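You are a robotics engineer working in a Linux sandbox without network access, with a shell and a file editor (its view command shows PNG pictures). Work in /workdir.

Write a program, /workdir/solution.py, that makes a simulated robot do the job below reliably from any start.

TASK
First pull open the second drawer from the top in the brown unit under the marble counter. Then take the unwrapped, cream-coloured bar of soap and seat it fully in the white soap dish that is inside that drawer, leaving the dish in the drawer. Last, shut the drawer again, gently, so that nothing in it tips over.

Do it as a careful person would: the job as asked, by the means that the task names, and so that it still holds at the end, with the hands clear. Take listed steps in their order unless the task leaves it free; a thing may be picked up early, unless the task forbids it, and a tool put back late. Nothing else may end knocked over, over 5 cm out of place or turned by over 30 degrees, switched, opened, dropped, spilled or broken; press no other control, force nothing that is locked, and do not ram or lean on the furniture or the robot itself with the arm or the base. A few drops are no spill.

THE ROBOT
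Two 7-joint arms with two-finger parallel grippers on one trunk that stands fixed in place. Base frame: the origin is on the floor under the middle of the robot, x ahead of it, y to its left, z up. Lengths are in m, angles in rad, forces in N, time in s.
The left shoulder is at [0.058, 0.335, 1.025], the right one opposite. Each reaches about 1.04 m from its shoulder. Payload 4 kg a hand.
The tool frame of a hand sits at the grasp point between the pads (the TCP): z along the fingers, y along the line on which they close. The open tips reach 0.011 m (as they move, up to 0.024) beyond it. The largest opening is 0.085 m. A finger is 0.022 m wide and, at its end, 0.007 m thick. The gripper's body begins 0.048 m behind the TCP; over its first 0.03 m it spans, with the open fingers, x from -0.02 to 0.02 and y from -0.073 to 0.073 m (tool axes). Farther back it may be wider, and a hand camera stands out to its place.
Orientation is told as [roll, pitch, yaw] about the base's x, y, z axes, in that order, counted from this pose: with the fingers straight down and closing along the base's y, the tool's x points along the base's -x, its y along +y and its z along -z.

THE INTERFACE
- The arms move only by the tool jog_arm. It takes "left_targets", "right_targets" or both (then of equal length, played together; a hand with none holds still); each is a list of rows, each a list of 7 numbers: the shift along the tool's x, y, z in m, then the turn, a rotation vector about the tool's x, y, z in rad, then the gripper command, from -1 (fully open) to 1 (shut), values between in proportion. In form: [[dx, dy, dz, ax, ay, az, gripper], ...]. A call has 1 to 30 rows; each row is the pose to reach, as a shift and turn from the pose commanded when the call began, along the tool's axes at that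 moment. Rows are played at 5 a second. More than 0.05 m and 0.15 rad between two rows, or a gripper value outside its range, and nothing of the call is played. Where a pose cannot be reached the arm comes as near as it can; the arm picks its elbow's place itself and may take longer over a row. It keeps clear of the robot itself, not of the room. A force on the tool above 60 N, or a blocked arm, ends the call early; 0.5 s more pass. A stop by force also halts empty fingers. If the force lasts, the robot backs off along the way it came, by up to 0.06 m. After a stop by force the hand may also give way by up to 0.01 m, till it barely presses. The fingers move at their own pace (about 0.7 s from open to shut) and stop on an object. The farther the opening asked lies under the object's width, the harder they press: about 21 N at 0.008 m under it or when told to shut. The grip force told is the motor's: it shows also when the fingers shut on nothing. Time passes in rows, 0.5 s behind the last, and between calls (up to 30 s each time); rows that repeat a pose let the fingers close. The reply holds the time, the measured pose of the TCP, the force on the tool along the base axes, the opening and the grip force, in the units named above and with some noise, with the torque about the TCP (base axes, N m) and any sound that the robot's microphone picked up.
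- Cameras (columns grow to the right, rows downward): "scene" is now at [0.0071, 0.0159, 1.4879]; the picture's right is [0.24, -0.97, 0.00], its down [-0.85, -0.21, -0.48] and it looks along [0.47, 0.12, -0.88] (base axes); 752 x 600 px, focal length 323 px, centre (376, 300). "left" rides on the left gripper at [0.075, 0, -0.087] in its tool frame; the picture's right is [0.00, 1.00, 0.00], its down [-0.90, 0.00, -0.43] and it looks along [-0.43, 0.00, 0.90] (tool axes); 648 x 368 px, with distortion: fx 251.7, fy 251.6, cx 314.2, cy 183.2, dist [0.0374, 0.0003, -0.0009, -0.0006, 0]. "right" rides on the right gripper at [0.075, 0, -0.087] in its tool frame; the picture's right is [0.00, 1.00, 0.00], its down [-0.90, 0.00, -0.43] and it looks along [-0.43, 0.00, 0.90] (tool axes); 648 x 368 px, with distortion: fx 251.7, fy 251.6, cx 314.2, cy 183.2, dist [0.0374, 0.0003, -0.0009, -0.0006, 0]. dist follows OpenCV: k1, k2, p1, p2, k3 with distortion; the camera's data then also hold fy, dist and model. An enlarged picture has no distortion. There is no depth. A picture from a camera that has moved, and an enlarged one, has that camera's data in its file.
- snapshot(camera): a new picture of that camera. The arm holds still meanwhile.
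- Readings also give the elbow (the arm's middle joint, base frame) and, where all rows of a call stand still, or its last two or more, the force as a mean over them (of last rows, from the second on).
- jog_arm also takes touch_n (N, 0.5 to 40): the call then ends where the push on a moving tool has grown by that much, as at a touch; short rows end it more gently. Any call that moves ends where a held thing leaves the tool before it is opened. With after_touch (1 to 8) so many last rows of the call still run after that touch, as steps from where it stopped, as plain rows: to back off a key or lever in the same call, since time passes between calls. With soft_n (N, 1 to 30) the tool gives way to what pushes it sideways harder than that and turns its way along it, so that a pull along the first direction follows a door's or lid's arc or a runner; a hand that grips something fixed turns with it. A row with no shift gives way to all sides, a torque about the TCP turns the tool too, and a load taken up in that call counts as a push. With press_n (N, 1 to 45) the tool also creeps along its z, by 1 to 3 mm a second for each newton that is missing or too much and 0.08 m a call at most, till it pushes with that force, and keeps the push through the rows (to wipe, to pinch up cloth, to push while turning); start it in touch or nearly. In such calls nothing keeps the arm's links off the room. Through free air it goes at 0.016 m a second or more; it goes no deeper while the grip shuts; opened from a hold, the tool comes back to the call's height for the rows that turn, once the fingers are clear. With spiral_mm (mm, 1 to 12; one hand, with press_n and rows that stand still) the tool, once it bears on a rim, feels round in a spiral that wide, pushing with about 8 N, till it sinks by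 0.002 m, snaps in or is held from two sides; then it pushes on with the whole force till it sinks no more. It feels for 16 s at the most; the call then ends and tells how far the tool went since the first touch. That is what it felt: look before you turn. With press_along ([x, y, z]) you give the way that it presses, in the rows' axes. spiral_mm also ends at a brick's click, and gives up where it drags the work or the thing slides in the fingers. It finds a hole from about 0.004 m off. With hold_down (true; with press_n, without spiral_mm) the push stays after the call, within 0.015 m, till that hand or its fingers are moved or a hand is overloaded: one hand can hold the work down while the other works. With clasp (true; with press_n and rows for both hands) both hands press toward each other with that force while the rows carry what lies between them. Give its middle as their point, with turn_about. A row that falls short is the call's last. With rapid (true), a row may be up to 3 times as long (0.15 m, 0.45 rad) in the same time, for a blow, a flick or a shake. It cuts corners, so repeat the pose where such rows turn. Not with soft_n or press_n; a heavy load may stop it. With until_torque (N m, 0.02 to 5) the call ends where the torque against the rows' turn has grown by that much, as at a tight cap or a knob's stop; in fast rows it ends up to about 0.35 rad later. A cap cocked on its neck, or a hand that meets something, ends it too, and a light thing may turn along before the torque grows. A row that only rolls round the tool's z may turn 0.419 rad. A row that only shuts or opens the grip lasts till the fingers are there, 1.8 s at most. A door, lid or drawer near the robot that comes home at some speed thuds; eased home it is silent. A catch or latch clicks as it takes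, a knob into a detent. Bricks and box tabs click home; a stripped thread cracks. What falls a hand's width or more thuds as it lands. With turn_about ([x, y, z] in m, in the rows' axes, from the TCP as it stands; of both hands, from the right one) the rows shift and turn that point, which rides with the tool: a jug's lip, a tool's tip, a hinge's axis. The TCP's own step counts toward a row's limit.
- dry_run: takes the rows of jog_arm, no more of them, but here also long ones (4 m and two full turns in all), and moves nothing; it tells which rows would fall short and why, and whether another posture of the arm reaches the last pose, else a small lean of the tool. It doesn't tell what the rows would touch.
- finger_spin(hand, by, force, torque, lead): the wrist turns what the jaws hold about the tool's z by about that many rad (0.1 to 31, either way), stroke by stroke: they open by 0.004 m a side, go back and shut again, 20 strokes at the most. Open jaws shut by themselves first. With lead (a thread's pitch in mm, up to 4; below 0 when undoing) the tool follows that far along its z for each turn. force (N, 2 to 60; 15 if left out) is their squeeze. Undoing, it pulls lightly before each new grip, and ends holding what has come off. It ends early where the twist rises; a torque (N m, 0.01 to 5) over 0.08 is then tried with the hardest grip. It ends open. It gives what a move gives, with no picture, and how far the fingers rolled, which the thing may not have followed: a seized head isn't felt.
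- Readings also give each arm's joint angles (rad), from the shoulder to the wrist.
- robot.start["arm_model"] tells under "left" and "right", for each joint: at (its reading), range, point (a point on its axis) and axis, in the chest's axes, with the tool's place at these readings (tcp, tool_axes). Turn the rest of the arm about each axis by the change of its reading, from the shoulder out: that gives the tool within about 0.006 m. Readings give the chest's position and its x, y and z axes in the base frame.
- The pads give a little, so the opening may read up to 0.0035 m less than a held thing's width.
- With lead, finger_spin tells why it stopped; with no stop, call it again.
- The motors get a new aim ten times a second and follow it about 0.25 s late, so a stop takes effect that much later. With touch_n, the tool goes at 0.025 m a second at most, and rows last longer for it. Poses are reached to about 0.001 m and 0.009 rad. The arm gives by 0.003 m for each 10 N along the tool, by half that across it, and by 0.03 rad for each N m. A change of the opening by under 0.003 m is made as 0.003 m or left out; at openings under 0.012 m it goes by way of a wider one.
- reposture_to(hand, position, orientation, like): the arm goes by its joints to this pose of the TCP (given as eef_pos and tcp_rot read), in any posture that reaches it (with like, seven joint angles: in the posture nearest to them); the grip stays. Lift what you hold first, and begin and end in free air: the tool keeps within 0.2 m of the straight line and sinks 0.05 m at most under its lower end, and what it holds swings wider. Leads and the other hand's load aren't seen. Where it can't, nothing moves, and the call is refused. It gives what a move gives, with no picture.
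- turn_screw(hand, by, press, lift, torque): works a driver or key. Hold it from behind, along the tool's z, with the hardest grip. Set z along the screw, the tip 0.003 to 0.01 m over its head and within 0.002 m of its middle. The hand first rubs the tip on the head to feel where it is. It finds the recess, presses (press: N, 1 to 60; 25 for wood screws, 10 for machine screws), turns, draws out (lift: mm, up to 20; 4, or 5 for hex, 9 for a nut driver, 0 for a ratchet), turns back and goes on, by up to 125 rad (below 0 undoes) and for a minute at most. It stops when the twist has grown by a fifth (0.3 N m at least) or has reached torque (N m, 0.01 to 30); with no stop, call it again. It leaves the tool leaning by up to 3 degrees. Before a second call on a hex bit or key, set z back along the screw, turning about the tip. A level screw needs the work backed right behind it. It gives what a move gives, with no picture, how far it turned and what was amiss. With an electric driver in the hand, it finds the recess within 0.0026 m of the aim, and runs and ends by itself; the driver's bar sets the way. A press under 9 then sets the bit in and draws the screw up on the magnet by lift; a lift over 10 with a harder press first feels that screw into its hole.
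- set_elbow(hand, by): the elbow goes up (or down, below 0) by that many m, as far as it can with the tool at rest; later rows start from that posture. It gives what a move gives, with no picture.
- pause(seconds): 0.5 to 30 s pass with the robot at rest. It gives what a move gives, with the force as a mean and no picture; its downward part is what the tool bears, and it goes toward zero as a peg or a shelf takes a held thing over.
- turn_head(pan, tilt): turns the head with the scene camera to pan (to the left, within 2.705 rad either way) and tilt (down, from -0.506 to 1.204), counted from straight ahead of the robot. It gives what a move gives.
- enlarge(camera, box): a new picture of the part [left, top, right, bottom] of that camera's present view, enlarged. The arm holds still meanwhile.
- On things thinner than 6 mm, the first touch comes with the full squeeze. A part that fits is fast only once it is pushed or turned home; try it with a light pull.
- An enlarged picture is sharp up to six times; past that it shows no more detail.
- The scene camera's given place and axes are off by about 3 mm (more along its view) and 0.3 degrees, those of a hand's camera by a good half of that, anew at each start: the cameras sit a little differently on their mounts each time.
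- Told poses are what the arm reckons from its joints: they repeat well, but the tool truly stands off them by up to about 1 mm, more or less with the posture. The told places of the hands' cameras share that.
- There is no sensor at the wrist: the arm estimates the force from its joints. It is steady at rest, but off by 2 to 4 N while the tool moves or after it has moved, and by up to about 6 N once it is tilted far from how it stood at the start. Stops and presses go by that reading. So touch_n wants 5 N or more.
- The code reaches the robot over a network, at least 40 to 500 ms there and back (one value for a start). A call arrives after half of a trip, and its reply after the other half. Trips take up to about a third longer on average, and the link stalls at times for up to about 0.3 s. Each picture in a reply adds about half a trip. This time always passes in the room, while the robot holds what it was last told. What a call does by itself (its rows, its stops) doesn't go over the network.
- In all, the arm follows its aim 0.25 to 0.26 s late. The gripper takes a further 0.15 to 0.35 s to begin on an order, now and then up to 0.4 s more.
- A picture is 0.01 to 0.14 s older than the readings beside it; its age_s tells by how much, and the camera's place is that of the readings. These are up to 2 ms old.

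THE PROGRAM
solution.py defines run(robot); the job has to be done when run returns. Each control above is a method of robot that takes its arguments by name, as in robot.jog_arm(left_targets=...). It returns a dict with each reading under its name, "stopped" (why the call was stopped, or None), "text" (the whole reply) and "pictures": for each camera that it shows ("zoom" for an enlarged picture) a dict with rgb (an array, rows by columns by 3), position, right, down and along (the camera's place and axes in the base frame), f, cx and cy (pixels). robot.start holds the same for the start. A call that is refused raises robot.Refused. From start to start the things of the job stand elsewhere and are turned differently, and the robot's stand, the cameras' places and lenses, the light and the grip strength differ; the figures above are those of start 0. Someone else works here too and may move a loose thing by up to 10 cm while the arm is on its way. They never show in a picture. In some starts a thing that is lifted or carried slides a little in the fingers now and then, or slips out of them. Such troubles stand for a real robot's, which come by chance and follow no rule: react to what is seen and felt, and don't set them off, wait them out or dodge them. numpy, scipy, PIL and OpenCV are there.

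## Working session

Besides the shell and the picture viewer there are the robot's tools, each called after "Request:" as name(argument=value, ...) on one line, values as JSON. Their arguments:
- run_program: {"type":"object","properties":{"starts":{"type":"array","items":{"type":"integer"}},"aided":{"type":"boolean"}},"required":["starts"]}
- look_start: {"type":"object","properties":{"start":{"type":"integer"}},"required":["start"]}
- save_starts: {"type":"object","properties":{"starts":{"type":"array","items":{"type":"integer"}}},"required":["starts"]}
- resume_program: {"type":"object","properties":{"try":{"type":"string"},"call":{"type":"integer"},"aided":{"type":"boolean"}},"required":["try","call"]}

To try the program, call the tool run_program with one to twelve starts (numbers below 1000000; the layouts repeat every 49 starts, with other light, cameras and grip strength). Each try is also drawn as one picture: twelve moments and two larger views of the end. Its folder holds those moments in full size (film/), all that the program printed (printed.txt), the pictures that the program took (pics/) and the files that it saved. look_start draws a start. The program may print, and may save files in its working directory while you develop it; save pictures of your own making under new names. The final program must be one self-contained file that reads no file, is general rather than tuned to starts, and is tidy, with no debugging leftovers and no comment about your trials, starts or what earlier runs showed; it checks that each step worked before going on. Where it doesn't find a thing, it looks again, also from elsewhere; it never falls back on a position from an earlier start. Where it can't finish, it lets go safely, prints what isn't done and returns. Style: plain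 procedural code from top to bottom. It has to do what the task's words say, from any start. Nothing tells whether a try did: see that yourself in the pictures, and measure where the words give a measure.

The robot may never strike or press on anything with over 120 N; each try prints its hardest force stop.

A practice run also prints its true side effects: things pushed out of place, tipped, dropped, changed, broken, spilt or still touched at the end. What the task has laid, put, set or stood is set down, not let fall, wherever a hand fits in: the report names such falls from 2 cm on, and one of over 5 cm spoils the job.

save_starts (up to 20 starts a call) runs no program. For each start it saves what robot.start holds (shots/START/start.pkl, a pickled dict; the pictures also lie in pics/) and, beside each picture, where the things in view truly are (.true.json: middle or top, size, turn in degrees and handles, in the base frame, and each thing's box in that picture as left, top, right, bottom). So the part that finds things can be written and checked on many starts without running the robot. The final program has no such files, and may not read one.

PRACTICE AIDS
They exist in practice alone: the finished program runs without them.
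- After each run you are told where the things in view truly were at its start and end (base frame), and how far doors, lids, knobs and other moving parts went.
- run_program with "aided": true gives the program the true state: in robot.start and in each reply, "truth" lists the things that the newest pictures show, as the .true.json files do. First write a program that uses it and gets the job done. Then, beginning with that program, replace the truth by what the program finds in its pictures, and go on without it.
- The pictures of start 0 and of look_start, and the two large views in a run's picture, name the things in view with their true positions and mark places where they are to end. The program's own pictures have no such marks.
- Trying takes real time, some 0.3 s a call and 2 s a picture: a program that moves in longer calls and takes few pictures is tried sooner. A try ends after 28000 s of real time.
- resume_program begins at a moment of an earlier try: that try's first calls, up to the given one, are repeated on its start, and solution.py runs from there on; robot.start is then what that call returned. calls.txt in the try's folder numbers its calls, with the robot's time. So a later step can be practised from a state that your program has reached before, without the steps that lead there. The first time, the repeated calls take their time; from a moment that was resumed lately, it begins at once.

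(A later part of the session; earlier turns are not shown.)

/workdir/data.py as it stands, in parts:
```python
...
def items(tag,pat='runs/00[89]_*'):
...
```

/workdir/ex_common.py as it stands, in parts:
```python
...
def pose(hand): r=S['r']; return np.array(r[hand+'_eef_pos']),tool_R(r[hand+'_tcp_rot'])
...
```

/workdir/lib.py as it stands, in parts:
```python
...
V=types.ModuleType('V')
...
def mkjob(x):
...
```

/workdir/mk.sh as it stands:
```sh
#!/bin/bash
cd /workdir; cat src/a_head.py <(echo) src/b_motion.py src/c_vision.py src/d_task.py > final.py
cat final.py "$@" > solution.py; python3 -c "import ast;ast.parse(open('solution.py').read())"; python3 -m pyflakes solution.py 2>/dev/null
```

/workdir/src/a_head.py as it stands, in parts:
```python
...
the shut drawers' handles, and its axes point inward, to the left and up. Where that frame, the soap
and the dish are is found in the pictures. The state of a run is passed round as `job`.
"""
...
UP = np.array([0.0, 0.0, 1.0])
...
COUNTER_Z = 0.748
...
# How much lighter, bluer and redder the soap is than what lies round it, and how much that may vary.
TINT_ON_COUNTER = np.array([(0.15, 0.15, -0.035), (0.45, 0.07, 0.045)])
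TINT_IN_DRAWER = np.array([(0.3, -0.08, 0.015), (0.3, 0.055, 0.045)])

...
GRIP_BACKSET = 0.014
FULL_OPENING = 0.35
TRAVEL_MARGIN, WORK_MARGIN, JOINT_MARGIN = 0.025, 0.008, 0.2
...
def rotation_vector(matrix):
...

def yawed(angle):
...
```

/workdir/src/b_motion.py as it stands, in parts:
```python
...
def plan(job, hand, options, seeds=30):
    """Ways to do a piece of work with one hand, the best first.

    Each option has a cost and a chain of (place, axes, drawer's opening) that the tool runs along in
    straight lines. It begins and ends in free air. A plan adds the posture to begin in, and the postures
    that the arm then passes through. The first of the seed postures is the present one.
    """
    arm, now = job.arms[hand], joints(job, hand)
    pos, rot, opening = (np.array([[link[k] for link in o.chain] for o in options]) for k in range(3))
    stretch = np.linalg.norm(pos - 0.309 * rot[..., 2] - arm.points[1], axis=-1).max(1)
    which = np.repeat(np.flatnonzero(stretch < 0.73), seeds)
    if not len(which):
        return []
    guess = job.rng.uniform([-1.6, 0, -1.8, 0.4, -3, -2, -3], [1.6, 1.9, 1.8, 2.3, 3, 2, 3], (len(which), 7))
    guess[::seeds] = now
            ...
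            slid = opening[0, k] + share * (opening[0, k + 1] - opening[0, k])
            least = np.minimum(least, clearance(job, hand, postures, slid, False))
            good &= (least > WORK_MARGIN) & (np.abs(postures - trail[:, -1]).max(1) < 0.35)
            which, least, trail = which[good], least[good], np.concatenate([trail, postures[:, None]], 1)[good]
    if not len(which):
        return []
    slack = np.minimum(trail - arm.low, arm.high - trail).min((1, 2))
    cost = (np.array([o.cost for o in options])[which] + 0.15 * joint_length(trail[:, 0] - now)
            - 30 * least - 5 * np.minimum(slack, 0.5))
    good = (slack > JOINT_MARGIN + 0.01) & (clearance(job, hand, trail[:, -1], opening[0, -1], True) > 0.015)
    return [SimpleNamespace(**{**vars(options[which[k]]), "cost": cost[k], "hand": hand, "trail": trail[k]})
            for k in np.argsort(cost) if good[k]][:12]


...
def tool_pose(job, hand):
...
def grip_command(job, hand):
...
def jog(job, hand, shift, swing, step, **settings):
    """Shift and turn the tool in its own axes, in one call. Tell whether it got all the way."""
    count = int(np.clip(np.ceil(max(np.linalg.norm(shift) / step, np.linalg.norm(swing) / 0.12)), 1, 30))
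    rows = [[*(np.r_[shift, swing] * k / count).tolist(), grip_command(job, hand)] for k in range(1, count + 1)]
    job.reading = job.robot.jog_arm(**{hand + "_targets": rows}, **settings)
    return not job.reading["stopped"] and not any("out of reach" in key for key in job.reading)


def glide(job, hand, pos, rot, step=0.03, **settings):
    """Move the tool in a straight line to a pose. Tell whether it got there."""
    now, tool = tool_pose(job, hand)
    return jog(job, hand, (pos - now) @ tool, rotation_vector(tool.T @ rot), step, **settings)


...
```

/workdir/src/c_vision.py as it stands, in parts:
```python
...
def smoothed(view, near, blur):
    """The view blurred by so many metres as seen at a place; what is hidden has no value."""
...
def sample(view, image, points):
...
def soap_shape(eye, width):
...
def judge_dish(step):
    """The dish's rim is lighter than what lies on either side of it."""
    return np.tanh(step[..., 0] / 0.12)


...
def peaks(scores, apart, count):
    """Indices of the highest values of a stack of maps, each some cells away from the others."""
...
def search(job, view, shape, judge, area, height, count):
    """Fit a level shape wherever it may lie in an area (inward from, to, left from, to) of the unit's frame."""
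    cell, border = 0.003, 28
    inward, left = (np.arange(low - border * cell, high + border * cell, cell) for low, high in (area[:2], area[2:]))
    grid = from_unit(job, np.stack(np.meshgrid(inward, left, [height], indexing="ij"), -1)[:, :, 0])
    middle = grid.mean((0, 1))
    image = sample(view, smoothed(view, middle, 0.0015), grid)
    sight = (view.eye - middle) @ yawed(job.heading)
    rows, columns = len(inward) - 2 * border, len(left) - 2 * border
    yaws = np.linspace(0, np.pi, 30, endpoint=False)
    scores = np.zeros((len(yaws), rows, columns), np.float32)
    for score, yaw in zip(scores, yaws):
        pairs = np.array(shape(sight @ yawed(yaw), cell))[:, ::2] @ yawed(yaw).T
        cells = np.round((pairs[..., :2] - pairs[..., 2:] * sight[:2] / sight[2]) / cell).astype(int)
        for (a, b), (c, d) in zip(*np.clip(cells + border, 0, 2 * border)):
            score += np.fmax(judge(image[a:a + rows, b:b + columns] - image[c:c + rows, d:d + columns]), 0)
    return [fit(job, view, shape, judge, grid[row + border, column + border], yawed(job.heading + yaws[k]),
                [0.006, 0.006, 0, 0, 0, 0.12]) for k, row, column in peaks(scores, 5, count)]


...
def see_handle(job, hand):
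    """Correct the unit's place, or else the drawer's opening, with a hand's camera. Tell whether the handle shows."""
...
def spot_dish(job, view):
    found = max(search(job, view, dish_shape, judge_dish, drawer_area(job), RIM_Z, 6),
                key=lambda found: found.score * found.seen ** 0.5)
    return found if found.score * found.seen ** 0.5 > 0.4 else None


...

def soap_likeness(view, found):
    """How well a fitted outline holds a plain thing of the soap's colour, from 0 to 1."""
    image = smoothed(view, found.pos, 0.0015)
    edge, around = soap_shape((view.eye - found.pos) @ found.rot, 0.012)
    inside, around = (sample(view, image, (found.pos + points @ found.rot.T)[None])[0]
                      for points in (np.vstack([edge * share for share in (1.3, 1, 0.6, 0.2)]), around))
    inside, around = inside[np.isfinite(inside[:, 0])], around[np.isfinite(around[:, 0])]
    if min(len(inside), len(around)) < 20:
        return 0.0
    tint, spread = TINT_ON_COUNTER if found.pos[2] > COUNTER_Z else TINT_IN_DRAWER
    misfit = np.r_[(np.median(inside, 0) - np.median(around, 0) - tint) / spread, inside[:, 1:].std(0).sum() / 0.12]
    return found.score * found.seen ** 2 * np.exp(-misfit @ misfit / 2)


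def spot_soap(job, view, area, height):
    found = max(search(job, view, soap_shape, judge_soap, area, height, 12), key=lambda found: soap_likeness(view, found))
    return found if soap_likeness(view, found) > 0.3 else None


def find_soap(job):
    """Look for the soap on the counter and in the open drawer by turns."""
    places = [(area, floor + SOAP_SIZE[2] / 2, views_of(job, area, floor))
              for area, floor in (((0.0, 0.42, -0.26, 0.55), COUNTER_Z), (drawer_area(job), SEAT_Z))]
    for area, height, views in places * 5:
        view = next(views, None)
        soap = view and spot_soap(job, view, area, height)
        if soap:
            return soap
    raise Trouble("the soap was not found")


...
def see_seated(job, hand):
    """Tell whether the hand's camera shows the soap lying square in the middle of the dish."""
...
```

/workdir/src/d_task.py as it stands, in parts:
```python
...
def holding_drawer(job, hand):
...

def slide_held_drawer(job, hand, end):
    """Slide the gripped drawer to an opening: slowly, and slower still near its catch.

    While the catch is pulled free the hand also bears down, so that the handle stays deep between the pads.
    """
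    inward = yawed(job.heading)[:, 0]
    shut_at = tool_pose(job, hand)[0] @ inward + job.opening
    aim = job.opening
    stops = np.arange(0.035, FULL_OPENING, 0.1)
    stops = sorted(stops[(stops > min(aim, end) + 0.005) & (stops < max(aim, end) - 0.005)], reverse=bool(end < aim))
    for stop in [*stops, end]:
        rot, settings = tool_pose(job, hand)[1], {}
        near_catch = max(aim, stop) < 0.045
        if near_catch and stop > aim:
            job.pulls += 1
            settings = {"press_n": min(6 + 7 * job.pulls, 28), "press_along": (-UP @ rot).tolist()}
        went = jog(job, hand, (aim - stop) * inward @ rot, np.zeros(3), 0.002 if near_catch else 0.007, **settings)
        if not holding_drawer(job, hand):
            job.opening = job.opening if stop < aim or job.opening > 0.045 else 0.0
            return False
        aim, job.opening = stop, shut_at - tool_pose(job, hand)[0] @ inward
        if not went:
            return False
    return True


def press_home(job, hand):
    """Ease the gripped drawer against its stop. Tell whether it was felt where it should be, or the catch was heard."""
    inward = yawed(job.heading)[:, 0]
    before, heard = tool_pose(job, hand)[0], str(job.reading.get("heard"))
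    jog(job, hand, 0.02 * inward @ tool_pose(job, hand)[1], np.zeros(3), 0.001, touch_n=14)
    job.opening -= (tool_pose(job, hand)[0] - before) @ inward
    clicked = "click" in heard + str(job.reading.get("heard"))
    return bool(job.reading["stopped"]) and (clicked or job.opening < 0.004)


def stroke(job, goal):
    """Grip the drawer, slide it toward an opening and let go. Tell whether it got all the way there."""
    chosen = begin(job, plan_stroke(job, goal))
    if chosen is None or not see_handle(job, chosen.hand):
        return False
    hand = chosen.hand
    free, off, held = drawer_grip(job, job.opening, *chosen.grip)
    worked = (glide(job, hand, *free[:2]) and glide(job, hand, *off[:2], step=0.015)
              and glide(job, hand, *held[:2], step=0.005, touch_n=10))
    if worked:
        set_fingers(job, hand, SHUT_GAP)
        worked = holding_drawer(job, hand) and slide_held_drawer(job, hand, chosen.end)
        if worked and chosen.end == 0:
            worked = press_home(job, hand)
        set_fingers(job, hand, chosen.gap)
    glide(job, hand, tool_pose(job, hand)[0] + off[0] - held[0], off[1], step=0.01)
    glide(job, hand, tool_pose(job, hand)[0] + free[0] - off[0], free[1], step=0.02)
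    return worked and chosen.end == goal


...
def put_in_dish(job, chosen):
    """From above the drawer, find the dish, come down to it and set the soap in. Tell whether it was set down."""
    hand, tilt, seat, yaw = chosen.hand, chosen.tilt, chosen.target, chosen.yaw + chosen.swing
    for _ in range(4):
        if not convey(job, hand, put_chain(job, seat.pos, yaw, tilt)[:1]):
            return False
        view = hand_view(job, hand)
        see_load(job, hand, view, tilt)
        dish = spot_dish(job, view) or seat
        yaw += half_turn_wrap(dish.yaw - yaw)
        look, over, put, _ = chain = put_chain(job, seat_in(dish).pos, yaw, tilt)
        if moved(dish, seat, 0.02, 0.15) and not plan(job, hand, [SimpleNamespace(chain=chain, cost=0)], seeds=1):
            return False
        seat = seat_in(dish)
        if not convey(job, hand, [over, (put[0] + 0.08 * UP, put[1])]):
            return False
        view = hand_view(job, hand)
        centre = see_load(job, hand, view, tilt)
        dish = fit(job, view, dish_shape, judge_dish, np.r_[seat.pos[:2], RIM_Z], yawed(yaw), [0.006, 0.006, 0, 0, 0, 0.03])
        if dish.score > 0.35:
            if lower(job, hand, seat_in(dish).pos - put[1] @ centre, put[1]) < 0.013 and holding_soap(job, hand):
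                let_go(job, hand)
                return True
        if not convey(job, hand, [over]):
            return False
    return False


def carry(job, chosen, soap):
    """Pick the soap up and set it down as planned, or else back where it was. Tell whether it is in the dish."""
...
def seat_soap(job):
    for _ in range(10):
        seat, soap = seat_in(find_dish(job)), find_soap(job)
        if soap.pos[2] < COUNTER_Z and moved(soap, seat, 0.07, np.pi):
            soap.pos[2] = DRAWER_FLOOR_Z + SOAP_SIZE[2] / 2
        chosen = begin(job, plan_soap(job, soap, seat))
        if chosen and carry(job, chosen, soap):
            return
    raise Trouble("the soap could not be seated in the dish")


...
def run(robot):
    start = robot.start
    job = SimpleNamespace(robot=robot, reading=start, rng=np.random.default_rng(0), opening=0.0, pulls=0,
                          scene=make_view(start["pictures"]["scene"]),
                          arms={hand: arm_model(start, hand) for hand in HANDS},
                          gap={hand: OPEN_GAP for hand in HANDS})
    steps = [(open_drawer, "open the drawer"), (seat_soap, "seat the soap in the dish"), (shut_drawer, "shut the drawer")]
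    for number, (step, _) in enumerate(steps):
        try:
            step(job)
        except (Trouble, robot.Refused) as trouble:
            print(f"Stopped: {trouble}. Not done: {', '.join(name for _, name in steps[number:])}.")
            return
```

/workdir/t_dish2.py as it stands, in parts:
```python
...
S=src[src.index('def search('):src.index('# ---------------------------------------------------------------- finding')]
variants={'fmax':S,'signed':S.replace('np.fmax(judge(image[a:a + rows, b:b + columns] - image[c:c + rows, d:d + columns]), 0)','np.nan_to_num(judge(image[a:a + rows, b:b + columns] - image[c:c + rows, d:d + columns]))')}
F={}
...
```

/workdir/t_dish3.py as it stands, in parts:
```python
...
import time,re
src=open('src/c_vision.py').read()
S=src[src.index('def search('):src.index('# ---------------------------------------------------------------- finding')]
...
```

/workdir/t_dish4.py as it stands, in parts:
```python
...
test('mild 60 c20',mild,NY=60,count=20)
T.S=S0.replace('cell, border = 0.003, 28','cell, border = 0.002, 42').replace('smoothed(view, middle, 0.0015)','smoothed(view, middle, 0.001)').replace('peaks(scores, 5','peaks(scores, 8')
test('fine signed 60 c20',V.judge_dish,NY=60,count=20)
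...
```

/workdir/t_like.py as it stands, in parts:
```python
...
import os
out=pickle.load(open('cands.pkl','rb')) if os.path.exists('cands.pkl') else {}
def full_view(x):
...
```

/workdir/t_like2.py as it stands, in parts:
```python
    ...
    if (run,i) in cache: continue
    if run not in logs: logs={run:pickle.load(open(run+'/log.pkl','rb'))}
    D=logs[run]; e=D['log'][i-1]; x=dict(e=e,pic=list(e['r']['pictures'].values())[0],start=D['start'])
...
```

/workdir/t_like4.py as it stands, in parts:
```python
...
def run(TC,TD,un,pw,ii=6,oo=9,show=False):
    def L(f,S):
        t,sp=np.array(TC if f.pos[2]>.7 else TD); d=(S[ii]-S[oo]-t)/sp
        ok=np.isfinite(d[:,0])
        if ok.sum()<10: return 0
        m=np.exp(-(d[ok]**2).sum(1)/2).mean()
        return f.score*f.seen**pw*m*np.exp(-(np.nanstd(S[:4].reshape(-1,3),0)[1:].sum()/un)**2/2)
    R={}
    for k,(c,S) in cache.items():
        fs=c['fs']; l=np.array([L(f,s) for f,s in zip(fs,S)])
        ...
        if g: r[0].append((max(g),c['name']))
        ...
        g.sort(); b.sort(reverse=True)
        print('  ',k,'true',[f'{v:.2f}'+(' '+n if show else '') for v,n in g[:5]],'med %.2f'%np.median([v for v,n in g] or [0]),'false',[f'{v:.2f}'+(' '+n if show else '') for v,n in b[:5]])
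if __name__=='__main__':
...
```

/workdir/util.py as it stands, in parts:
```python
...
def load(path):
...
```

```bash
cd /workdir && python3 - <<'E'
import re
def sub(path,a,b):
    s=open(path).read(); assert s.count(a)==1,(path,a,s.count(a)); open(path,'w').write(s.replace(a,b))
c='src/c_vision.py'
sub(c,'cell, border = 0.003, 28','cell, border = 0.002, 42')
sub(c,'smoothed(view, middle, 0.0015), grid)','smoothed(view, middle, cell / 2), grid)')
sub(c,'np.pi, 30, endpoint=False)\n    scores','np.pi, 45, endpoint=False)\n    scores')
sub(c,'np.fmax(judge(image[a:a + rows, b:b + columns] - image[c:c + rows, d:d + columns]), 0)','np.nan_to_num(judge(image[a:a + rows, b:b + columns] - image[c:c + rows, d:d + columns]))')
sub(c,'peaks(scores, 5, count)','peaks(scores, 8, count)')
sub(c,'''    """The dish's rim is lighter than what lies on either side of it."""
    return np.tanh(step[..., 0] / 0.12)''','''    """The dish's rim is a little lighter than what lies on either side of it, and no redder."""
    light, red = step[..., 0], step[..., 2]
    return np.tanh(light / 0.1) / (1 + light ** 2 + (red / 0.1) ** 2)''')
sub(c,'RIM_Z, 6),','RIM_Z, 8),')
sub(c,'found.seen ** 0.5 > 0.4 else','found.seen ** 0.5 > 0.42 else')
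s=open(c).read()
a=s.index('def soap_likeness'); b=s.index('def find_soap')
s=s[:a]+'''def soap_likeness(view, found):
    """How well a fitted outline holds a plain thing that stands out from its ground as the soap does, from 0 to 1."""
    image, eye = smoothed(view, found.pos, 0.0015), (view.eye - found.pos) @ found.rot
    edge, around = soap_shape(eye, 0.006)[0], soap_shape(eye, 0.012)[1]
    *inside, around = sample(view, image, found.pos + np.array([edge, 0.7 * edge, 0.3 * edge, around]) @ found.rot.T)
    seen = np.isfinite(inside[0] - around)[:, 0]
    if seen.sum() < 16:
        return 0.0
    tint, spread = TINT_ON_COUNTER if found.pos[2] > COUNTER_Z else TINT_IN_DRAWER
    misfit = (((inside[0] - around)[seen] - tint) / spread) ** 2
    uneven = np.nanstd(np.vstack(inside), 0)[1:].sum() / 0.12
    return found.score * found.seen * np.exp(-(misfit.sum(1) + uneven ** 2) / 2).mean()


def spot_soap(job, view, area, height):
    found = max(search(job, view, soap_shape, judge_soap, area, height, 12), key=lambda found: soap_likeness(view, found))
    return found if soap_likeness(view, found) > 0.15 else None


'''+s[b:]
open(c,'w').write(s)
h='src/a_head.py'
sub(h,'(0.15, 0.15, -0.035), (0.45, 0.07, 0.045)','(0.17, 0.16, -0.035), (0.35, 0.07, 0.04)')
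sub(h,'(0.3, -0.08, 0.015), (0.3, 0.055, 0.045)','(0.4, -0.07, 0.015), (0.25, 0.06, 0.04)')
E
cat > t_like5.py <<'E'
from t_like import *
import time
out=pickle.load(open('cands.pkl','rb')); R={}; t0=time.time()
for k,c in out.items():
    key=c['hand'][0].replace('l','h').replace('r','h')+('D' if c['h']<.7 else 'C'); r=R.setdefault(key,([],[],[]))
    D=pickle.load(open(k[0]+'/log.pkl','rb')); e=D['log'][k[1]-1]; x=dict(e=e,pic=list(e['r']['pictures'].values())[0],start=D['start'])
    job,hand,view=full_view(x); l=[(V.soap_likeness(view,f),f) for f in c['fs']]
    g=[v for v,f in l if f.err<0.016 and f.yerr<0.25]; b=[v for v,f in l if f.err>0.025]
    if g: r[0].append((max(g),c['name']))
    elif c['inview']: r[2].append(c['name'])
    r[1].append((max(b),c['name']))
for k,(g,b,m) in R.items():
    g.sort(); b.sort(reverse=True)
    print(k,len(g),'true',[f'{v:.2f} {n}' for v,n in g[:5]],'med %.2f'%np.median([v for v,n in g] or [0]),'false',[f'{v:.2f} {n}' for v,n in b[:5]],'miss',m)
E
rm cands.pkl; time python3 t_like.py 'runs/00[89]_*' 'runs/014_*'; python3 t_like5.py
```

```text
67
sC 29 true ['0.26 009s26:34', '0.26 009s26:19', '0.32 014s26:19', '0.35 009s2:31', '0.40 014s26:39'] med 0.53 false ['0.20 009s2:19', '0.15 009s17:62', '0.09 009s2:43', '0.09 014s26:34', '0.04 009s2:63'] miss []
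hC 24 true ['0.27 014s0:22', '0.27 008s0:22', '0.33 009s2:47', '0.34 009s2:35', '0.34 014s26:22'] med 0.42 false ['0.10 009s22:22', '0.09 009s17:56', '0.09 009s2:22', '0.09 014s26:97', '0.09 009s22:41'] miss []
hD 11 true ['0.21 008s0:36', '0.24 009s17:79', '0.28 009s35:36', '0.31 009s26:82', '0.31 009s30:35'] med 0.33 false ['0.09 009s30:35', '0.09 014s0:39', '0.07 009s26:82', '0.07 009s3:36', '0.07 009s8:36'] miss []
sD 0 true [] med 0.00 false ['0.12 014s26:40', '0.11 014s26:42', '0.11 014s26:50'] miss []
real	0m57.091s
user	0m56.893s
sys	0m0.392s
```

```bash
cd /workdir && python3 - <<'E'
def sub(path,a,b):
    s=open(path).read(); assert s.count(a)==1,(path,a,s.count(a)); open(path,'w').write(s.replace(a,b))
d='src/d_task.py'; m='src/b_motion.py'; h='src/a_head.py'
s=open(d).read()
a=s.index('def slide_held_drawer'); b=s.index('def press_home')
s=s[:a]+'''def slide_held_drawer(job, hand, end):
    """Slide the gripped drawer to an opening, slowly, and slower still into its catch. Tell whether it got there.

    While the catch is pulled free the hand also bears down, so that the handle stays deep between the pads.
    """
    inward = yawed(job.heading)[:, 0]
    shut_at = tool_pose(job, hand)[0] @ inward + job.opening
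    aim = job.opening
    while aim != end:
        rot, settings = tool_pose(job, hand)[1], {}
        if aim > CATCH_REACH:
            stop, step = np.clip(end, max(aim - 0.12, CATCH_REACH), aim + 0.12), 0.007
        elif end < aim:
            stop, step = end, 0.002
        else:
            stop, step = min(end, aim + 0.07), 0.005
            settings = {"press_n": min(13 + 6 * job.setbacks, 28), "press_along": (-UP @ rot).tolist()}
        went = jog(job, hand, (aim - stop) * inward @ rot, np.zeros(3), step, **settings)
        if not holding_drawer(job, hand):
            return False
        aim, job.opening = stop, shut_at - tool_pose(job, hand)[0] @ inward
        if not went:
            return False
    return True


'''+s[b:]
open(d,'w').write(s)
sub(h,'FULL_OPENING = 0.35','FULL_OPENING, CATCH_REACH = 0.35, 0.03')
sub(d,'''    return worked and chosen.end == goal
''','''    job.setbacks = 0 if worked else job.setbacks + 1
    return worked and chosen.end == goal
''')
sub(d,'''    if chosen is None or not see_handle(job, chosen.hand):
        return False''','''    if chosen is None or not see_handle(job, chosen.hand):
        job.setbacks += 1
        return False''')
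sub(d,'opening=0.0, pulls=0,','opening=0.0, setbacks=0,')
sub(d,'''    for _ in range(10):
        seat, soap''','''    for job.setbacks in range(10):
        seat, soap''')
sub(d,'''        if chosen and carry(job, chosen, soap):
            return
''','''        if chosen and (soap.pos[2] < COUNTER_Z and see_seated(job, chosen.hand) or carry(job, chosen, soap)):
            job.setbacks = 0
            return
''')
sub(d,'if dish.score > 0.35:','if dish.score > 0.38:')
sub(m,'''            - 30 * least - 5 * np.minimum(slack, 0.5))''','''            - 30 * least - 5 * np.minimum(slack, 0.5) + job.setbacks * job.rng.uniform(0, 0.5, len(options))[which])''')
sub(m,'''    that the arm then passes through. The first of the seed postures is the present one.
''','''    that the arm then passes through. The first of the seed postures is the present one. After setbacks the
    order is shuffled somewhat, so that the work is tried another way.
''')
sub(m,'''    rows = [[*(np.r_[shift, swing] * k / count).tolist(), grip_command(job, hand)] for k in range(1, count + 1)]
    job.reading = job.robot.jog_arm(**{hand + "_targets": rows}, **settings)
    return not job.reading["stopped"] and not any("out of reach" in key for key in job.reading)
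''','''    rows = [[*(np.r_[shift, swing] * k / count).tolist(), grip_command(job, hand)] for k in range(1, count + 1)]
    job.reading = job.robot.jog_arm(**{hand + "_targets": rows}, **settings)
    return not job.reading["stopped"] and not any("out of reach" in key for key in job.reading)
''')
sub(m,'''    """Move the tool in a straight line to a pose. Tell whether it got there."""
    now, tool = tool_pose(job, hand)
    return jog(job, hand, (pos - now) @ tool, rotation_vector(tool.T @ rot), step, **settings)
''','''    """Move the tool in a straight line to a pose, and on if it only fell short. Tell whether it got there."""
    for _ in range(3):
        now, tool = tool_pose(job, hand)
        if jog(job, hand, (pos - now) @ tool, rotation_vector(tool.T @ rot), step, **settings):
            return True
        if job.reading["stopped"]:
            break
    return False
''')
E
./mk.sh src/z_dev.py
```

```text
(no output)
```

Request:
run_program(starts=[4,26,1,5,7,10,11,12,13,14,15,16], aided=true)

```text
start 4: the program ran to its end; ended at 202 s after 115 calls; force stops 0; side effects: none; picture: runs/016_start4/film.png
truly, at the start (base frame, m): second vanity drawer middle [0.948, -0.183, 0.538], slid to 0.0 (shut 0.0, open 0.575); bar of soap middle [0.71, 0.073, 0.763], turned 36.0 degrees
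truly, at the end (base frame, m): second vanity drawer middle [0.948, -0.183, 0.538], slid to 0.0 (shut 0.0, open 0.575); bar of soap middle [0.874, -0.217, 0.555], turned -99.0 degrees; lid middle [0.813, -0.013, 0.578], turned -90.0 degrees; soap dish middle [0.874, -0.215, 0.542], turned 81.0 degrees; top vanity drawer middle [0.948, -0.183, 0.653], slid to 0.0 (shut 0.0, open 0.575); medicine box middle [0.903, -0.363, 0.561], turned -85.0 degrees; lid middle [0.983, -0.123, 0.578], turned -90.0 degrees; medicine box middle [0.948, -0.363, 0.561], turned -93.0 degrees; clay mask jar middle [0.983, -0.123, 0.555], turned -90.0 degrees; third vanity drawer middle [0.948, -0.183, 0.423], slid to 0.0 (shut 0.0, open 0.575)
truly, parts that move: second vanity drawer slides from 0 (shut) to 575 (open) mm: 0 at the start, 0 to 343.9 on the way, 0 at the end; top vanity drawer slides from 0 (shut) to 575 (open) mm: 0 at the start, 0 to 0 on the way, 0 at the end; third vanity drawer slides from 0 (shut) to 575 (open) mm: 0 at the start, 0 to 0 on the way, 0 at the end; bottom vanity drawer slides from 0 (shut) to 575 (open) mm: 0 at the start, 0 to 0 on the way, 0 at the end

start 26: the program ran to its end; ended at 136 s after 72 calls; force stops 0; side effects: none; picture: runs/016_start26/film.png
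truly, at the start (base frame, m): second vanity drawer middle [0.87, 0.258, 0.538], slid to 0.0 (shut 0.0, open 0.575); bar of soap middle [0.856, 0.15, 0.763], turned 46.0 degrees
truly, at the end (base frame, m): second vanity drawer middle [0.87, 0.258, 0.538], slid to 0.0 (shut 0.0, open 0.575); bar of soap middle [0.765, 0.215, 0.555], turned 137.0 degrees; soap dish middle [0.766, 0.214, 0.542], turned -44.0 degrees; lid middle [0.655, 0.283, 0.578], turned -45.0 degrees; body butter jar middle [0.655, 0.283, 0.555], turned -45.0 degrees; top vanity drawer middle [0.87, 0.258, 0.653], slid to 0.0 (shut 0.0, open 0.575); medicine box middle [0.966, 0.099, 0.561], turned -40.0 degrees; lid middle [0.853, 0.326, 0.578], turned -45.0 degrees; medicine box middle [0.998, 0.131, 0.561], turned -48.0 degrees; clay mask jar middle [0.853, 0.326, 0.555], turned -45.0 degrees; third vanity drawer middle [0.87, 0.258, 0.423], slid to 0.0 (shut 0.0, open 0.575)
truly, parts that move: second vanity drawer slides from 0 (shut) to 575 (open) mm: 0 at the start, 0 to 345 on the way, 0 at the end; top vanity drawer slides from 0 (shut) to 575 (open) mm: 0 at the start, 0 to 0 on the way, 0 at the end; third vanity drawer slides from 0 (shut) to 575 (open) mm: 0 at the start, 0 to 0 on the way, 0 at the end; bottom vanity drawer slides from 0 (shut) to 575 (open) mm: 0 at the start, 0 to 0 on the way, 0 at the end

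start 1: the program ran to its end; ended at 184 s after 87 calls; force stops 0; side effects: none; picture: runs/016_start1/film.png
truly, at the start (base frame, m): second vanity drawer middle [0.799, 0.329, 0.538], slid to 0.0 (shut 0.0, open 0.575); bar of soap middle [0.737, 0.13, 0.763], turned 105.0 degrees
truly, at the end (base frame, m): second vanity drawer middle [0.799, 0.329, 0.538], slid to 0.0 (shut 0.0, open 0.575); bar of soap middle [0.81, 0.089, 0.555], turned 68.0 degrees; soap dish middle [0.812, 0.089, 0.542], turned -112.0 degrees; lid middle [0.584, 0.354, 0.578], turned -45.0 degrees; body butter jar middle [0.584, 0.354, 0.555], turned -45.0 degrees; top vanity drawer middle [0.799, 0.329, 0.653], slid to 0.0 (shut 0.0, open 0.575); medicine box middle [0.895, 0.17, 0.561], turned -40.0 degrees; lid middle [0.782, 0.396, 0.578], turned -45.0 degrees; clay mask jar middle [0.782, 0.396, 0.555], turned -45.0 degrees; third vanity drawer middle [0.799, 0.329, 0.423], slid to 0.0 (shut 0.0, open 0.575); medicine box middle [0.927, 0.202, 0.561], turned -48.0 degrees
truly, parts that move: second vanity drawer slides from 0 (shut) to 575 (open) mm: 0 at the start, 0 to 345.7 on the way, 0 at the end; top vanity drawer slides from 0 (shut) to 575 (open) mm: 0 at the start, 0 to 0 on the way, 0 at the end; third vanity drawer slides from 0 (shut) to 575 (open) mm: 0 at the start, 0 to 0 on the way, 0 at the end; bottom vanity drawer slides from 0 (shut) to 575 (open) mm: 0 at the start, 0 to 0 on the way, 0 at the end

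start 5: the program ran to its end; ended at 177 s after 98 calls; force stops 0; side effects: none; picture: runs/016_start5/film.png
truly, at the start (base frame, m): second vanity drawer middle [0.799, 0.329, 0.538], slid to 0.0 (shut 0.0, open 0.575); bar of soap middle [0.715, 0.238, 0.763], turned 47.0 degrees
truly, at the end (base frame, m): second vanity drawer middle [0.799, 0.329, 0.538], slid to 0.0 (shut 0.0, open 0.575); bar of soap middle [0.747, 0.158, 0.555], turned 12.0 degrees; soap dish middle [0.745, 0.157, 0.542], turned -168.0 degrees; lid middle [0.584, 0.354, 0.578], turned -45.0 degrees; body butter jar middle [0.584, 0.354, 0.555], turned -45.0 degrees; top vanity drawer middle [0.799, 0.329, 0.653], slid to 0.0 (shut 0.0, open 0.575); medicine box middle [0.895, 0.17, 0.561], turned -40.0 degrees; lid middle [0.782, 0.396, 0.578], turned -45.0 degrees; clay mask jar middle [0.782, 0.396, 0.555], turned -45.0 degrees; third vanity drawer middle [0.799, 0.329, 0.423], slid to 0.0 (shut 0.0, open 0.575); medicine box middle [0.927, 0.202, 0.561], turned -48.0 degrees
truly, parts that move: second vanity drawer slides from 0 (shut) to 575 (open) mm: 0 at the start, 0 to 335.4 on the way, 0 at the end; top vanity drawer slides from 0 (shut) to 575 (open) mm: 0 at the start, 0 to 0 on the way, 0 at the end; third vanity drawer slides from 0 (shut) to 575 (open) mm: 0 at the start, 0 to 0 on the way, 0 at the end; bottom vanity drawer slides from 0 (shut) to 575 (open) mm: 0 at the start, 0 to 0 on the way, 0 at the end

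start 7: the program ran to its end; ended at 251 s after 138 calls; force stops 0; side effects: none; picture: runs/016_start7/film.png
truly, at the start (base frame, m): second vanity drawer middle [0.948, -0.183, 0.538], slid to 0.0 (shut 0.0, open 0.575); bar of soap middle [0.799, 0.187, 0.763], turned 7.0 degrees
truly, at the end (base frame, m): second vanity drawer middle [0.948, -0.183, 0.538], slid to 0.0 (shut 0.0, open 0.575); bar of soap middle [0.845, -0.169, 0.555], turned 57.0 degrees; soap dish middle [0.842, -0.172, 0.542], turned -123.0 degrees; lid middle [0.813, -0.013, 0.578], turned -90.0 degrees; body butter jar middle [0.813, -0.013, 0.555], turned -90.0 degrees; top vanity drawer middle [0.948, -0.183, 0.653], slid to 0.0 (shut 0.0, open 0.575); medicine box middle [0.903, -0.363, 0.561], turned -85.0 degrees; lid middle [0.983, -0.123, 0.578], turned -90.0 degrees; clay mask jar middle [0.983, -0.123, 0.555], turned -90.0 degrees; third vanity drawer middle [0.948, -0.183, 0.423], slid to 0.0 (shut 0.0, open 0.575); medicine box middle [0.948, -0.363, 0.561], turned -93.0 degrees
truly, parts that move: second vanity drawer slides from 0 (shut) to 575 (open) mm: 0 at the start, 0 to 346.4 on the way, 0 at the end; top vanity drawer slides from 0 (shut) to 575 (open) mm: 0 at the start, 0 to 0 on the way, 0 at the end; third vanity drawer slides from 0 (shut) to 575 (open) mm: 0 at the start, 0 to 0 on the way, 0 at the end; bottom vanity drawer slides from 0 (shut) to 575 (open) mm: 0 at the start, 0 to 0 on the way, 0 at the end

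start 10: the program ran to its end; ended at 271 s after 108 calls; force stops 0; side effects: none; picture: runs/016_start10/film.png
truly, at the start (base frame, m): second vanity drawer middle [0.729, 0.399, 0.538], slid to 0.0 (shut 0.0, open 0.575); bar of soap middle [0.657, 0.302, 0.763], turned 94.0 degrees
truly, at the end (base frame, m): second vanity drawer middle [0.729, 0.399, 0.538], slid to 0.0 (shut 0.0, open 0.575); bar of soap middle [0.734, 0.169, 0.555], turned 31.0 degrees; soap dish middle [0.733, 0.167, 0.542], turned -151.0 degrees; lid middle [0.513, 0.424, 0.578], turned -45.0 degrees; body butter jar middle [0.513, 0.424, 0.555], turned -45.0 degrees; top vanity drawer middle [0.729, 0.399, 0.653], slid to 0.0 (shut 0.0, open 0.575); medicine box middle [0.824, 0.24, 0.561], turned -40.0 degrees; lid middle [0.711, 0.467, 0.578], turned -45.0 degrees; medicine box middle [0.856, 0.272, 0.561], turned -48.0 degrees; third vanity drawer middle [0.729, 0.399, 0.423], slid to 0.0 (shut 0.0, open 0.575); clay mask jar middle [0.711, 0.467, 0.555], turned -45.0 degrees
truly, parts that move: second vanity drawer slides from 0 (shut) to 575 (open) mm: 0 at the start, 0 to 335.8 on the way, 0 at the end; top vanity drawer slides from 0 (shut) to 575 (open) mm: 0 at the start, 0 to 0 on the way, 0 at the end; third vanity drawer slides from 0 (shut) to 575 (open) mm: 0 at the start, 0 to 0 on the way, 0 at the end; bottom vanity drawer slides from 0 (shut) to 575 (open) mm: 0 at the start, 0 to 0 on the way, 0 at the end

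start 11: the program ran to its end; ended at 132 s after 63 calls; force stops 0; side effects: none; picture: runs/016_start11/film.png
truly, at the start (base frame, m): second vanity drawer middle [0.941, 0.187, 0.538], slid to 0.0 (shut 0.0, open 0.575); bar of soap middle [0.836, 0.203, 0.763], turned 153.0 degrees
truly, at the end (base frame, m): second vanity drawer middle [0.941, 0.187, 0.538], slid to 0.0 (shut 0.0, open 0.575); bar of soap middle [0.815, 0.085, 0.555], turned 102.0 degrees; soap dish middle [0.813, 0.082, 0.542], turned 101.0 degrees; lid middle [0.725, 0.212, 0.578], turned -45.0 degrees; body butter jar middle [0.725, 0.212, 0.555], turned -45.0 degrees; medicine box middle [1.037, 0.029, 0.561], turned -40.0 degrees; top vanity drawer middle [0.941, 0.187, 0.653], slid to 0.0 (shut 0.0, open 0.575); lid middle [0.923, 0.255, 0.578], turned -45.0 degrees; medicine box middle [1.068, 0.061, 0.561], turned -48.0 degrees; third vanity drawer middle [0.941, 0.187, 0.423], slid to 0.0 (shut 0.0, open 0.575); clay mask jar middle [0.923, 0.255, 0.555], turned -45.0 degrees
truly, parts that move: second vanity drawer slides from 0 (shut) to 575 (open) mm: 0 at the start, 0 to 343.9 on the way, 0 at the end; top vanity drawer slides from 0 (shut) to 575 (open) mm: 0 at the start, 0 to 0 on the way, 0 at the end; third vanity drawer slides from 0 (shut) to 575 (open) mm: 0 at the start, 0 to 0 on the way, 0 at the end; bottom vanity drawer slides from 0 (shut) to 575 (open) mm: 0 at the start, 0 to 0 on the way, 0 at the end; soap pump bottle pump slides from 0 (shut) to 13 (open) mm: -0 at the start, -0 to -0 on the way, -0 at the end

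start 12: the program ran to its end; ended at 105 s after 54 calls; force stops 0; side effects: none; picture: runs/016_start12/film.png
truly, at the start (base frame, m): second vanity drawer middle [0.941, 0.187, 0.538], slid to 0.0 (shut 0.0, open 0.575); bar of soap middle [0.717, 0.34, 0.763], turned 95.0 degrees
truly, at the end (base frame, m): second vanity drawer middle [0.941, 0.187, 0.538], slid to 0.0 (shut 0.0, open 0.575); bar of soap middle [0.838, 0.111, 0.555], turned 37.0 degrees; soap dish top [0.835, 0.109, 0.54], turned 37.0 degrees; soap dish middle [0.835, 0.109, 0.542], turned 37.0 degrees; lid middle [0.725, 0.212, 0.578], turned -45.0 degrees; body butter jar middle [0.725, 0.212, 0.555], turned -45.0 degrees; top vanity drawer middle [0.941, 0.187, 0.653], slid to 0.0 (shut 0.0, open 0.575); medicine box middle [1.037, 0.029, 0.561], turned -40.0 degrees; lid middle [0.923, 0.255, 0.578], turned -45.0 degrees; medicine box middle [1.068, 0.061, 0.561], turned -48.0 degrees; clay mask jar middle [0.923, 0.255, 0.555], turned -45.0 degrees; third vanity drawer middle [0.941, 0.187, 0.423], slid to 0.0 (shut 0.0, open 0.575)
truly, parts that move: second vanity drawer slides from 0 (shut) to 575 (open) mm: 0 at the start, 0 to 345.3 on the way, 0 at the end; top vanity drawer slides from 0 (shut) to 575 (open) mm: 0 at the start, 0 to 0 on the way, 0 at the end; third vanity drawer slides from 0 (shut) to 575 (open) mm: 0 at the start, 0 to 0 on the way, 0 at the end; bottom vanity drawer slides from 0 (shut) to 575 (open) mm: 0 at the start, 0 to 0 on the way, 0 at the end

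start 13: the program ran to its end; ended at 121 s after 58 calls; force stops 0; side effects: none; picture: runs/016_start13/film.png
truly, at the start (base frame, m): second vanity drawer middle [0.87, 0.258, 0.538], slid to 0.0 (shut 0.0, open 0.575); bar of soap middle [0.556, 0.22, 0.763], turned -70.0 degrees
truly, at the end (base frame, m): second vanity drawer middle [0.87, 0.258, 0.538], slid to 0.0 (shut 0.0, open 0.575); bar of soap middle [0.867, 0.04, 0.555], turned -147.0 degrees; soap dish middle [0.864, 0.04, 0.542], turned 34.0 degrees; lid middle [0.655, 0.283, 0.578], turned -45.0 degrees; body butter jar middle [0.655, 0.283, 0.555], turned -45.0 degrees; top vanity drawer middle [0.87, 0.258, 0.653], slid to 0.0 (shut 0.0, open 0.575); medicine box middle [0.966, 0.099, 0.561], turned -40.0 degrees; lid middle [0.853, 0.326, 0.578], turned -45.0 degrees; third vanity drawer middle [0.87, 0.258, 0.423], slid to 0.0 (shut 0.0, open 0.575); clay mask jar middle [0.853, 0.326, 0.555], turned -45.0 degrees; medicine box middle [0.998, 0.131, 0.561], turned -48.0 degrees
truly, parts that move: second vanity drawer slides from 0 (shut) to 575 (open) mm: 0 at the start, 0 to 345.5 on the way, 0 at the end; top vanity drawer slides from 0 (shut) to 575 (open) mm: 0 at the start, 0 to 0 on the way, 0 at the end; third vanity drawer slides from 0 (shut) to 575 (open) mm: 0 at the start, 0 to 0 on the way, 0 at the end; bottom vanity drawer slides from 0 (shut) to 575 (open) mm: 0 at the start, 0 to 0 on the way, 0 at the end

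start 14: the program ran to its end; ended at 192 s after 106 calls; force stops 0; side effects: none; picture: runs/016_start14/film.png
truly, at the start (base frame, m): second vanity drawer middle [0.948, -0.183, 0.538], slid to 0.0 (shut 0.0, open 0.575); bar of soap middle [0.766, 0.181, 0.763], turned -25.0 degrees
truly, at the end (base frame, m): second vanity drawer middle [0.948, -0.183, 0.538], slid to 0.0 (shut 0.0, open 0.575); bar of soap middle [0.872, -0.206, 0.555], turned -69.0 degrees; lid middle [0.813, -0.013, 0.578], turned -90.0 degrees; soap dish middle [0.87, -0.205, 0.542], turned -69.0 degrees; top vanity drawer middle [0.948, -0.183, 0.653], slid to 0.0 (shut 0.0, open 0.575); medicine box middle [0.903, -0.363, 0.561], turned -85.0 degrees; lid middle [0.983, -0.123, 0.578], turned -90.0 degrees; medicine box middle [0.948, -0.363, 0.561], turned -93.0 degrees; third vanity drawer middle [0.948, -0.183, 0.423], slid to 0.0 (shut 0.0, open 0.575); clay mask jar middle [0.983, -0.123, 0.555], turned -90.0 degrees
truly, parts that move: second vanity drawer slides from 0 (shut) to 575 (open) mm: 0 at the start, 0 to 346.7 on the way, 0 at the end; top vanity drawer slides from 0 (shut) to 575 (open) mm: 0 at the start, 0 to 0 on the way, 0 at the end; third vanity drawer slides from 0 (shut) to 575 (open) mm: 0 at the start, 0 to 0 on the way, 0 at the end; bottom vanity drawer slides from 0 (shut) to 575 (open) mm: 0 at the start, 0 to 0 on the way, 0 at the end

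start 15: the program ran to its end; ended at 226 s after 117 calls; force stops 0; side effects: none; picture: runs/016_start15/film.png
truly, at the start (base frame, m): second vanity drawer middle [0.948, -0.183, 0.538], slid to 0.0 (shut 0.0, open 0.575); bar of soap middle [0.764, 0.139, 0.763], turned 93.0 degrees
truly, at the end (base frame, m): second vanity drawer middle [0.948, -0.183, 0.538], slid to -0.0 (shut 0.0, open 0.575); bar of soap middle [0.84, -0.184, 0.555], turned -165.0 degrees; soap dish middle [0.839, -0.184, 0.542], turned 15.0 degrees; lid middle [0.813, -0.013, 0.578], turned -90.0 degrees; top vanity drawer middle [0.948, -0.183, 0.653], slid to 0.0 (shut 0.0, open 0.575); medicine box middle [0.903, -0.363, 0.561], turned -85.0 degrees; lid middle [0.983, -0.123, 0.578], turned -90.0 degrees; medicine box middle [0.948, -0.363, 0.561], turned -93.0 degrees; third vanity drawer middle [0.948, -0.183, 0.423], slid to 0.0 (shut 0.0, open 0.575); clay mask jar middle [0.983, -0.123, 0.555], turned -90.0 degrees
truly, parts that move: second vanity drawer slides from 0 (shut) to 575 (open) mm: 0 at the start, 0 to 343 on the way, -0 at the end; top vanity drawer slides from 0 (shut) to 575 (open) mm: 0 at the start, 0 to 0 on the way, 0 at the end; third vanity drawer slides from 0 (shut) to 575 (open) mm: 0 at the start, 0 to 0 on the way, 0 at the end; bottom vanity drawer slides from 0 (shut) to 575 (open) mm: 0 at the start, 0 to 0 on the way, 0 at the end

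start 16: the program ran to its end; ended at 167 s after 89 calls; force stops 0; side effects: none; picture: runs/016_start16/film.png
truly, at the start (base frame, m): second vanity drawer middle [0.799, 0.329, 0.538], slid to 0.0 (shut 0.0, open 0.575); bar of soap middle [0.71, 0.241, 0.763], turned -126.0 degrees
truly, at the end (base frame, m): second vanity drawer middle [0.799, 0.329, 0.538], slid to -0.0 (shut 0.0, open 0.575); bar of soap middle [0.763, 0.172, 0.555], turned -68.0 degrees; soap dish middle [0.761, 0.17, 0.542], turned -68.0 degrees; lid middle [0.584, 0.354, 0.578], turned -45.0 degrees; body butter jar middle [0.584, 0.354, 0.555], turned -45.0 degrees; top vanity drawer middle [0.799, 0.329, 0.653], slid to 0.0 (shut 0.0, open 0.575); medicine box middle [0.895, 0.17, 0.561], turned -40.0 degrees; lid middle [0.782, 0.396, 0.578], turned -45.0 degrees; clay mask jar middle [0.782, 0.396, 0.555], turned -45.0 degrees; third vanity drawer middle [0.799, 0.329, 0.423], slid to 0.0 (shut 0.0, open 0.575); medicine box middle [0.927, 0.202, 0.561], turned -48.0 degrees
truly, parts that move: second vanity drawer slides from 0 (shut) to 575 (open) mm: 0 at the start, 0 to 341.1 on the way, -0 at the end; top vanity drawer slides from 0 (shut) to 575 (open) mm: 0 at the start, 0 to 0 on the way, 0 at the end; third vanity drawer slides from 0 (shut) to 575 (open) mm: 0 at the start, 0 to 0 on the way, 0 at the end; bottom vanity drawer slides from 0 (shut) to 575 (open) mm: 0 at the start, 0 to 0 on the way, 0 at the end
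```

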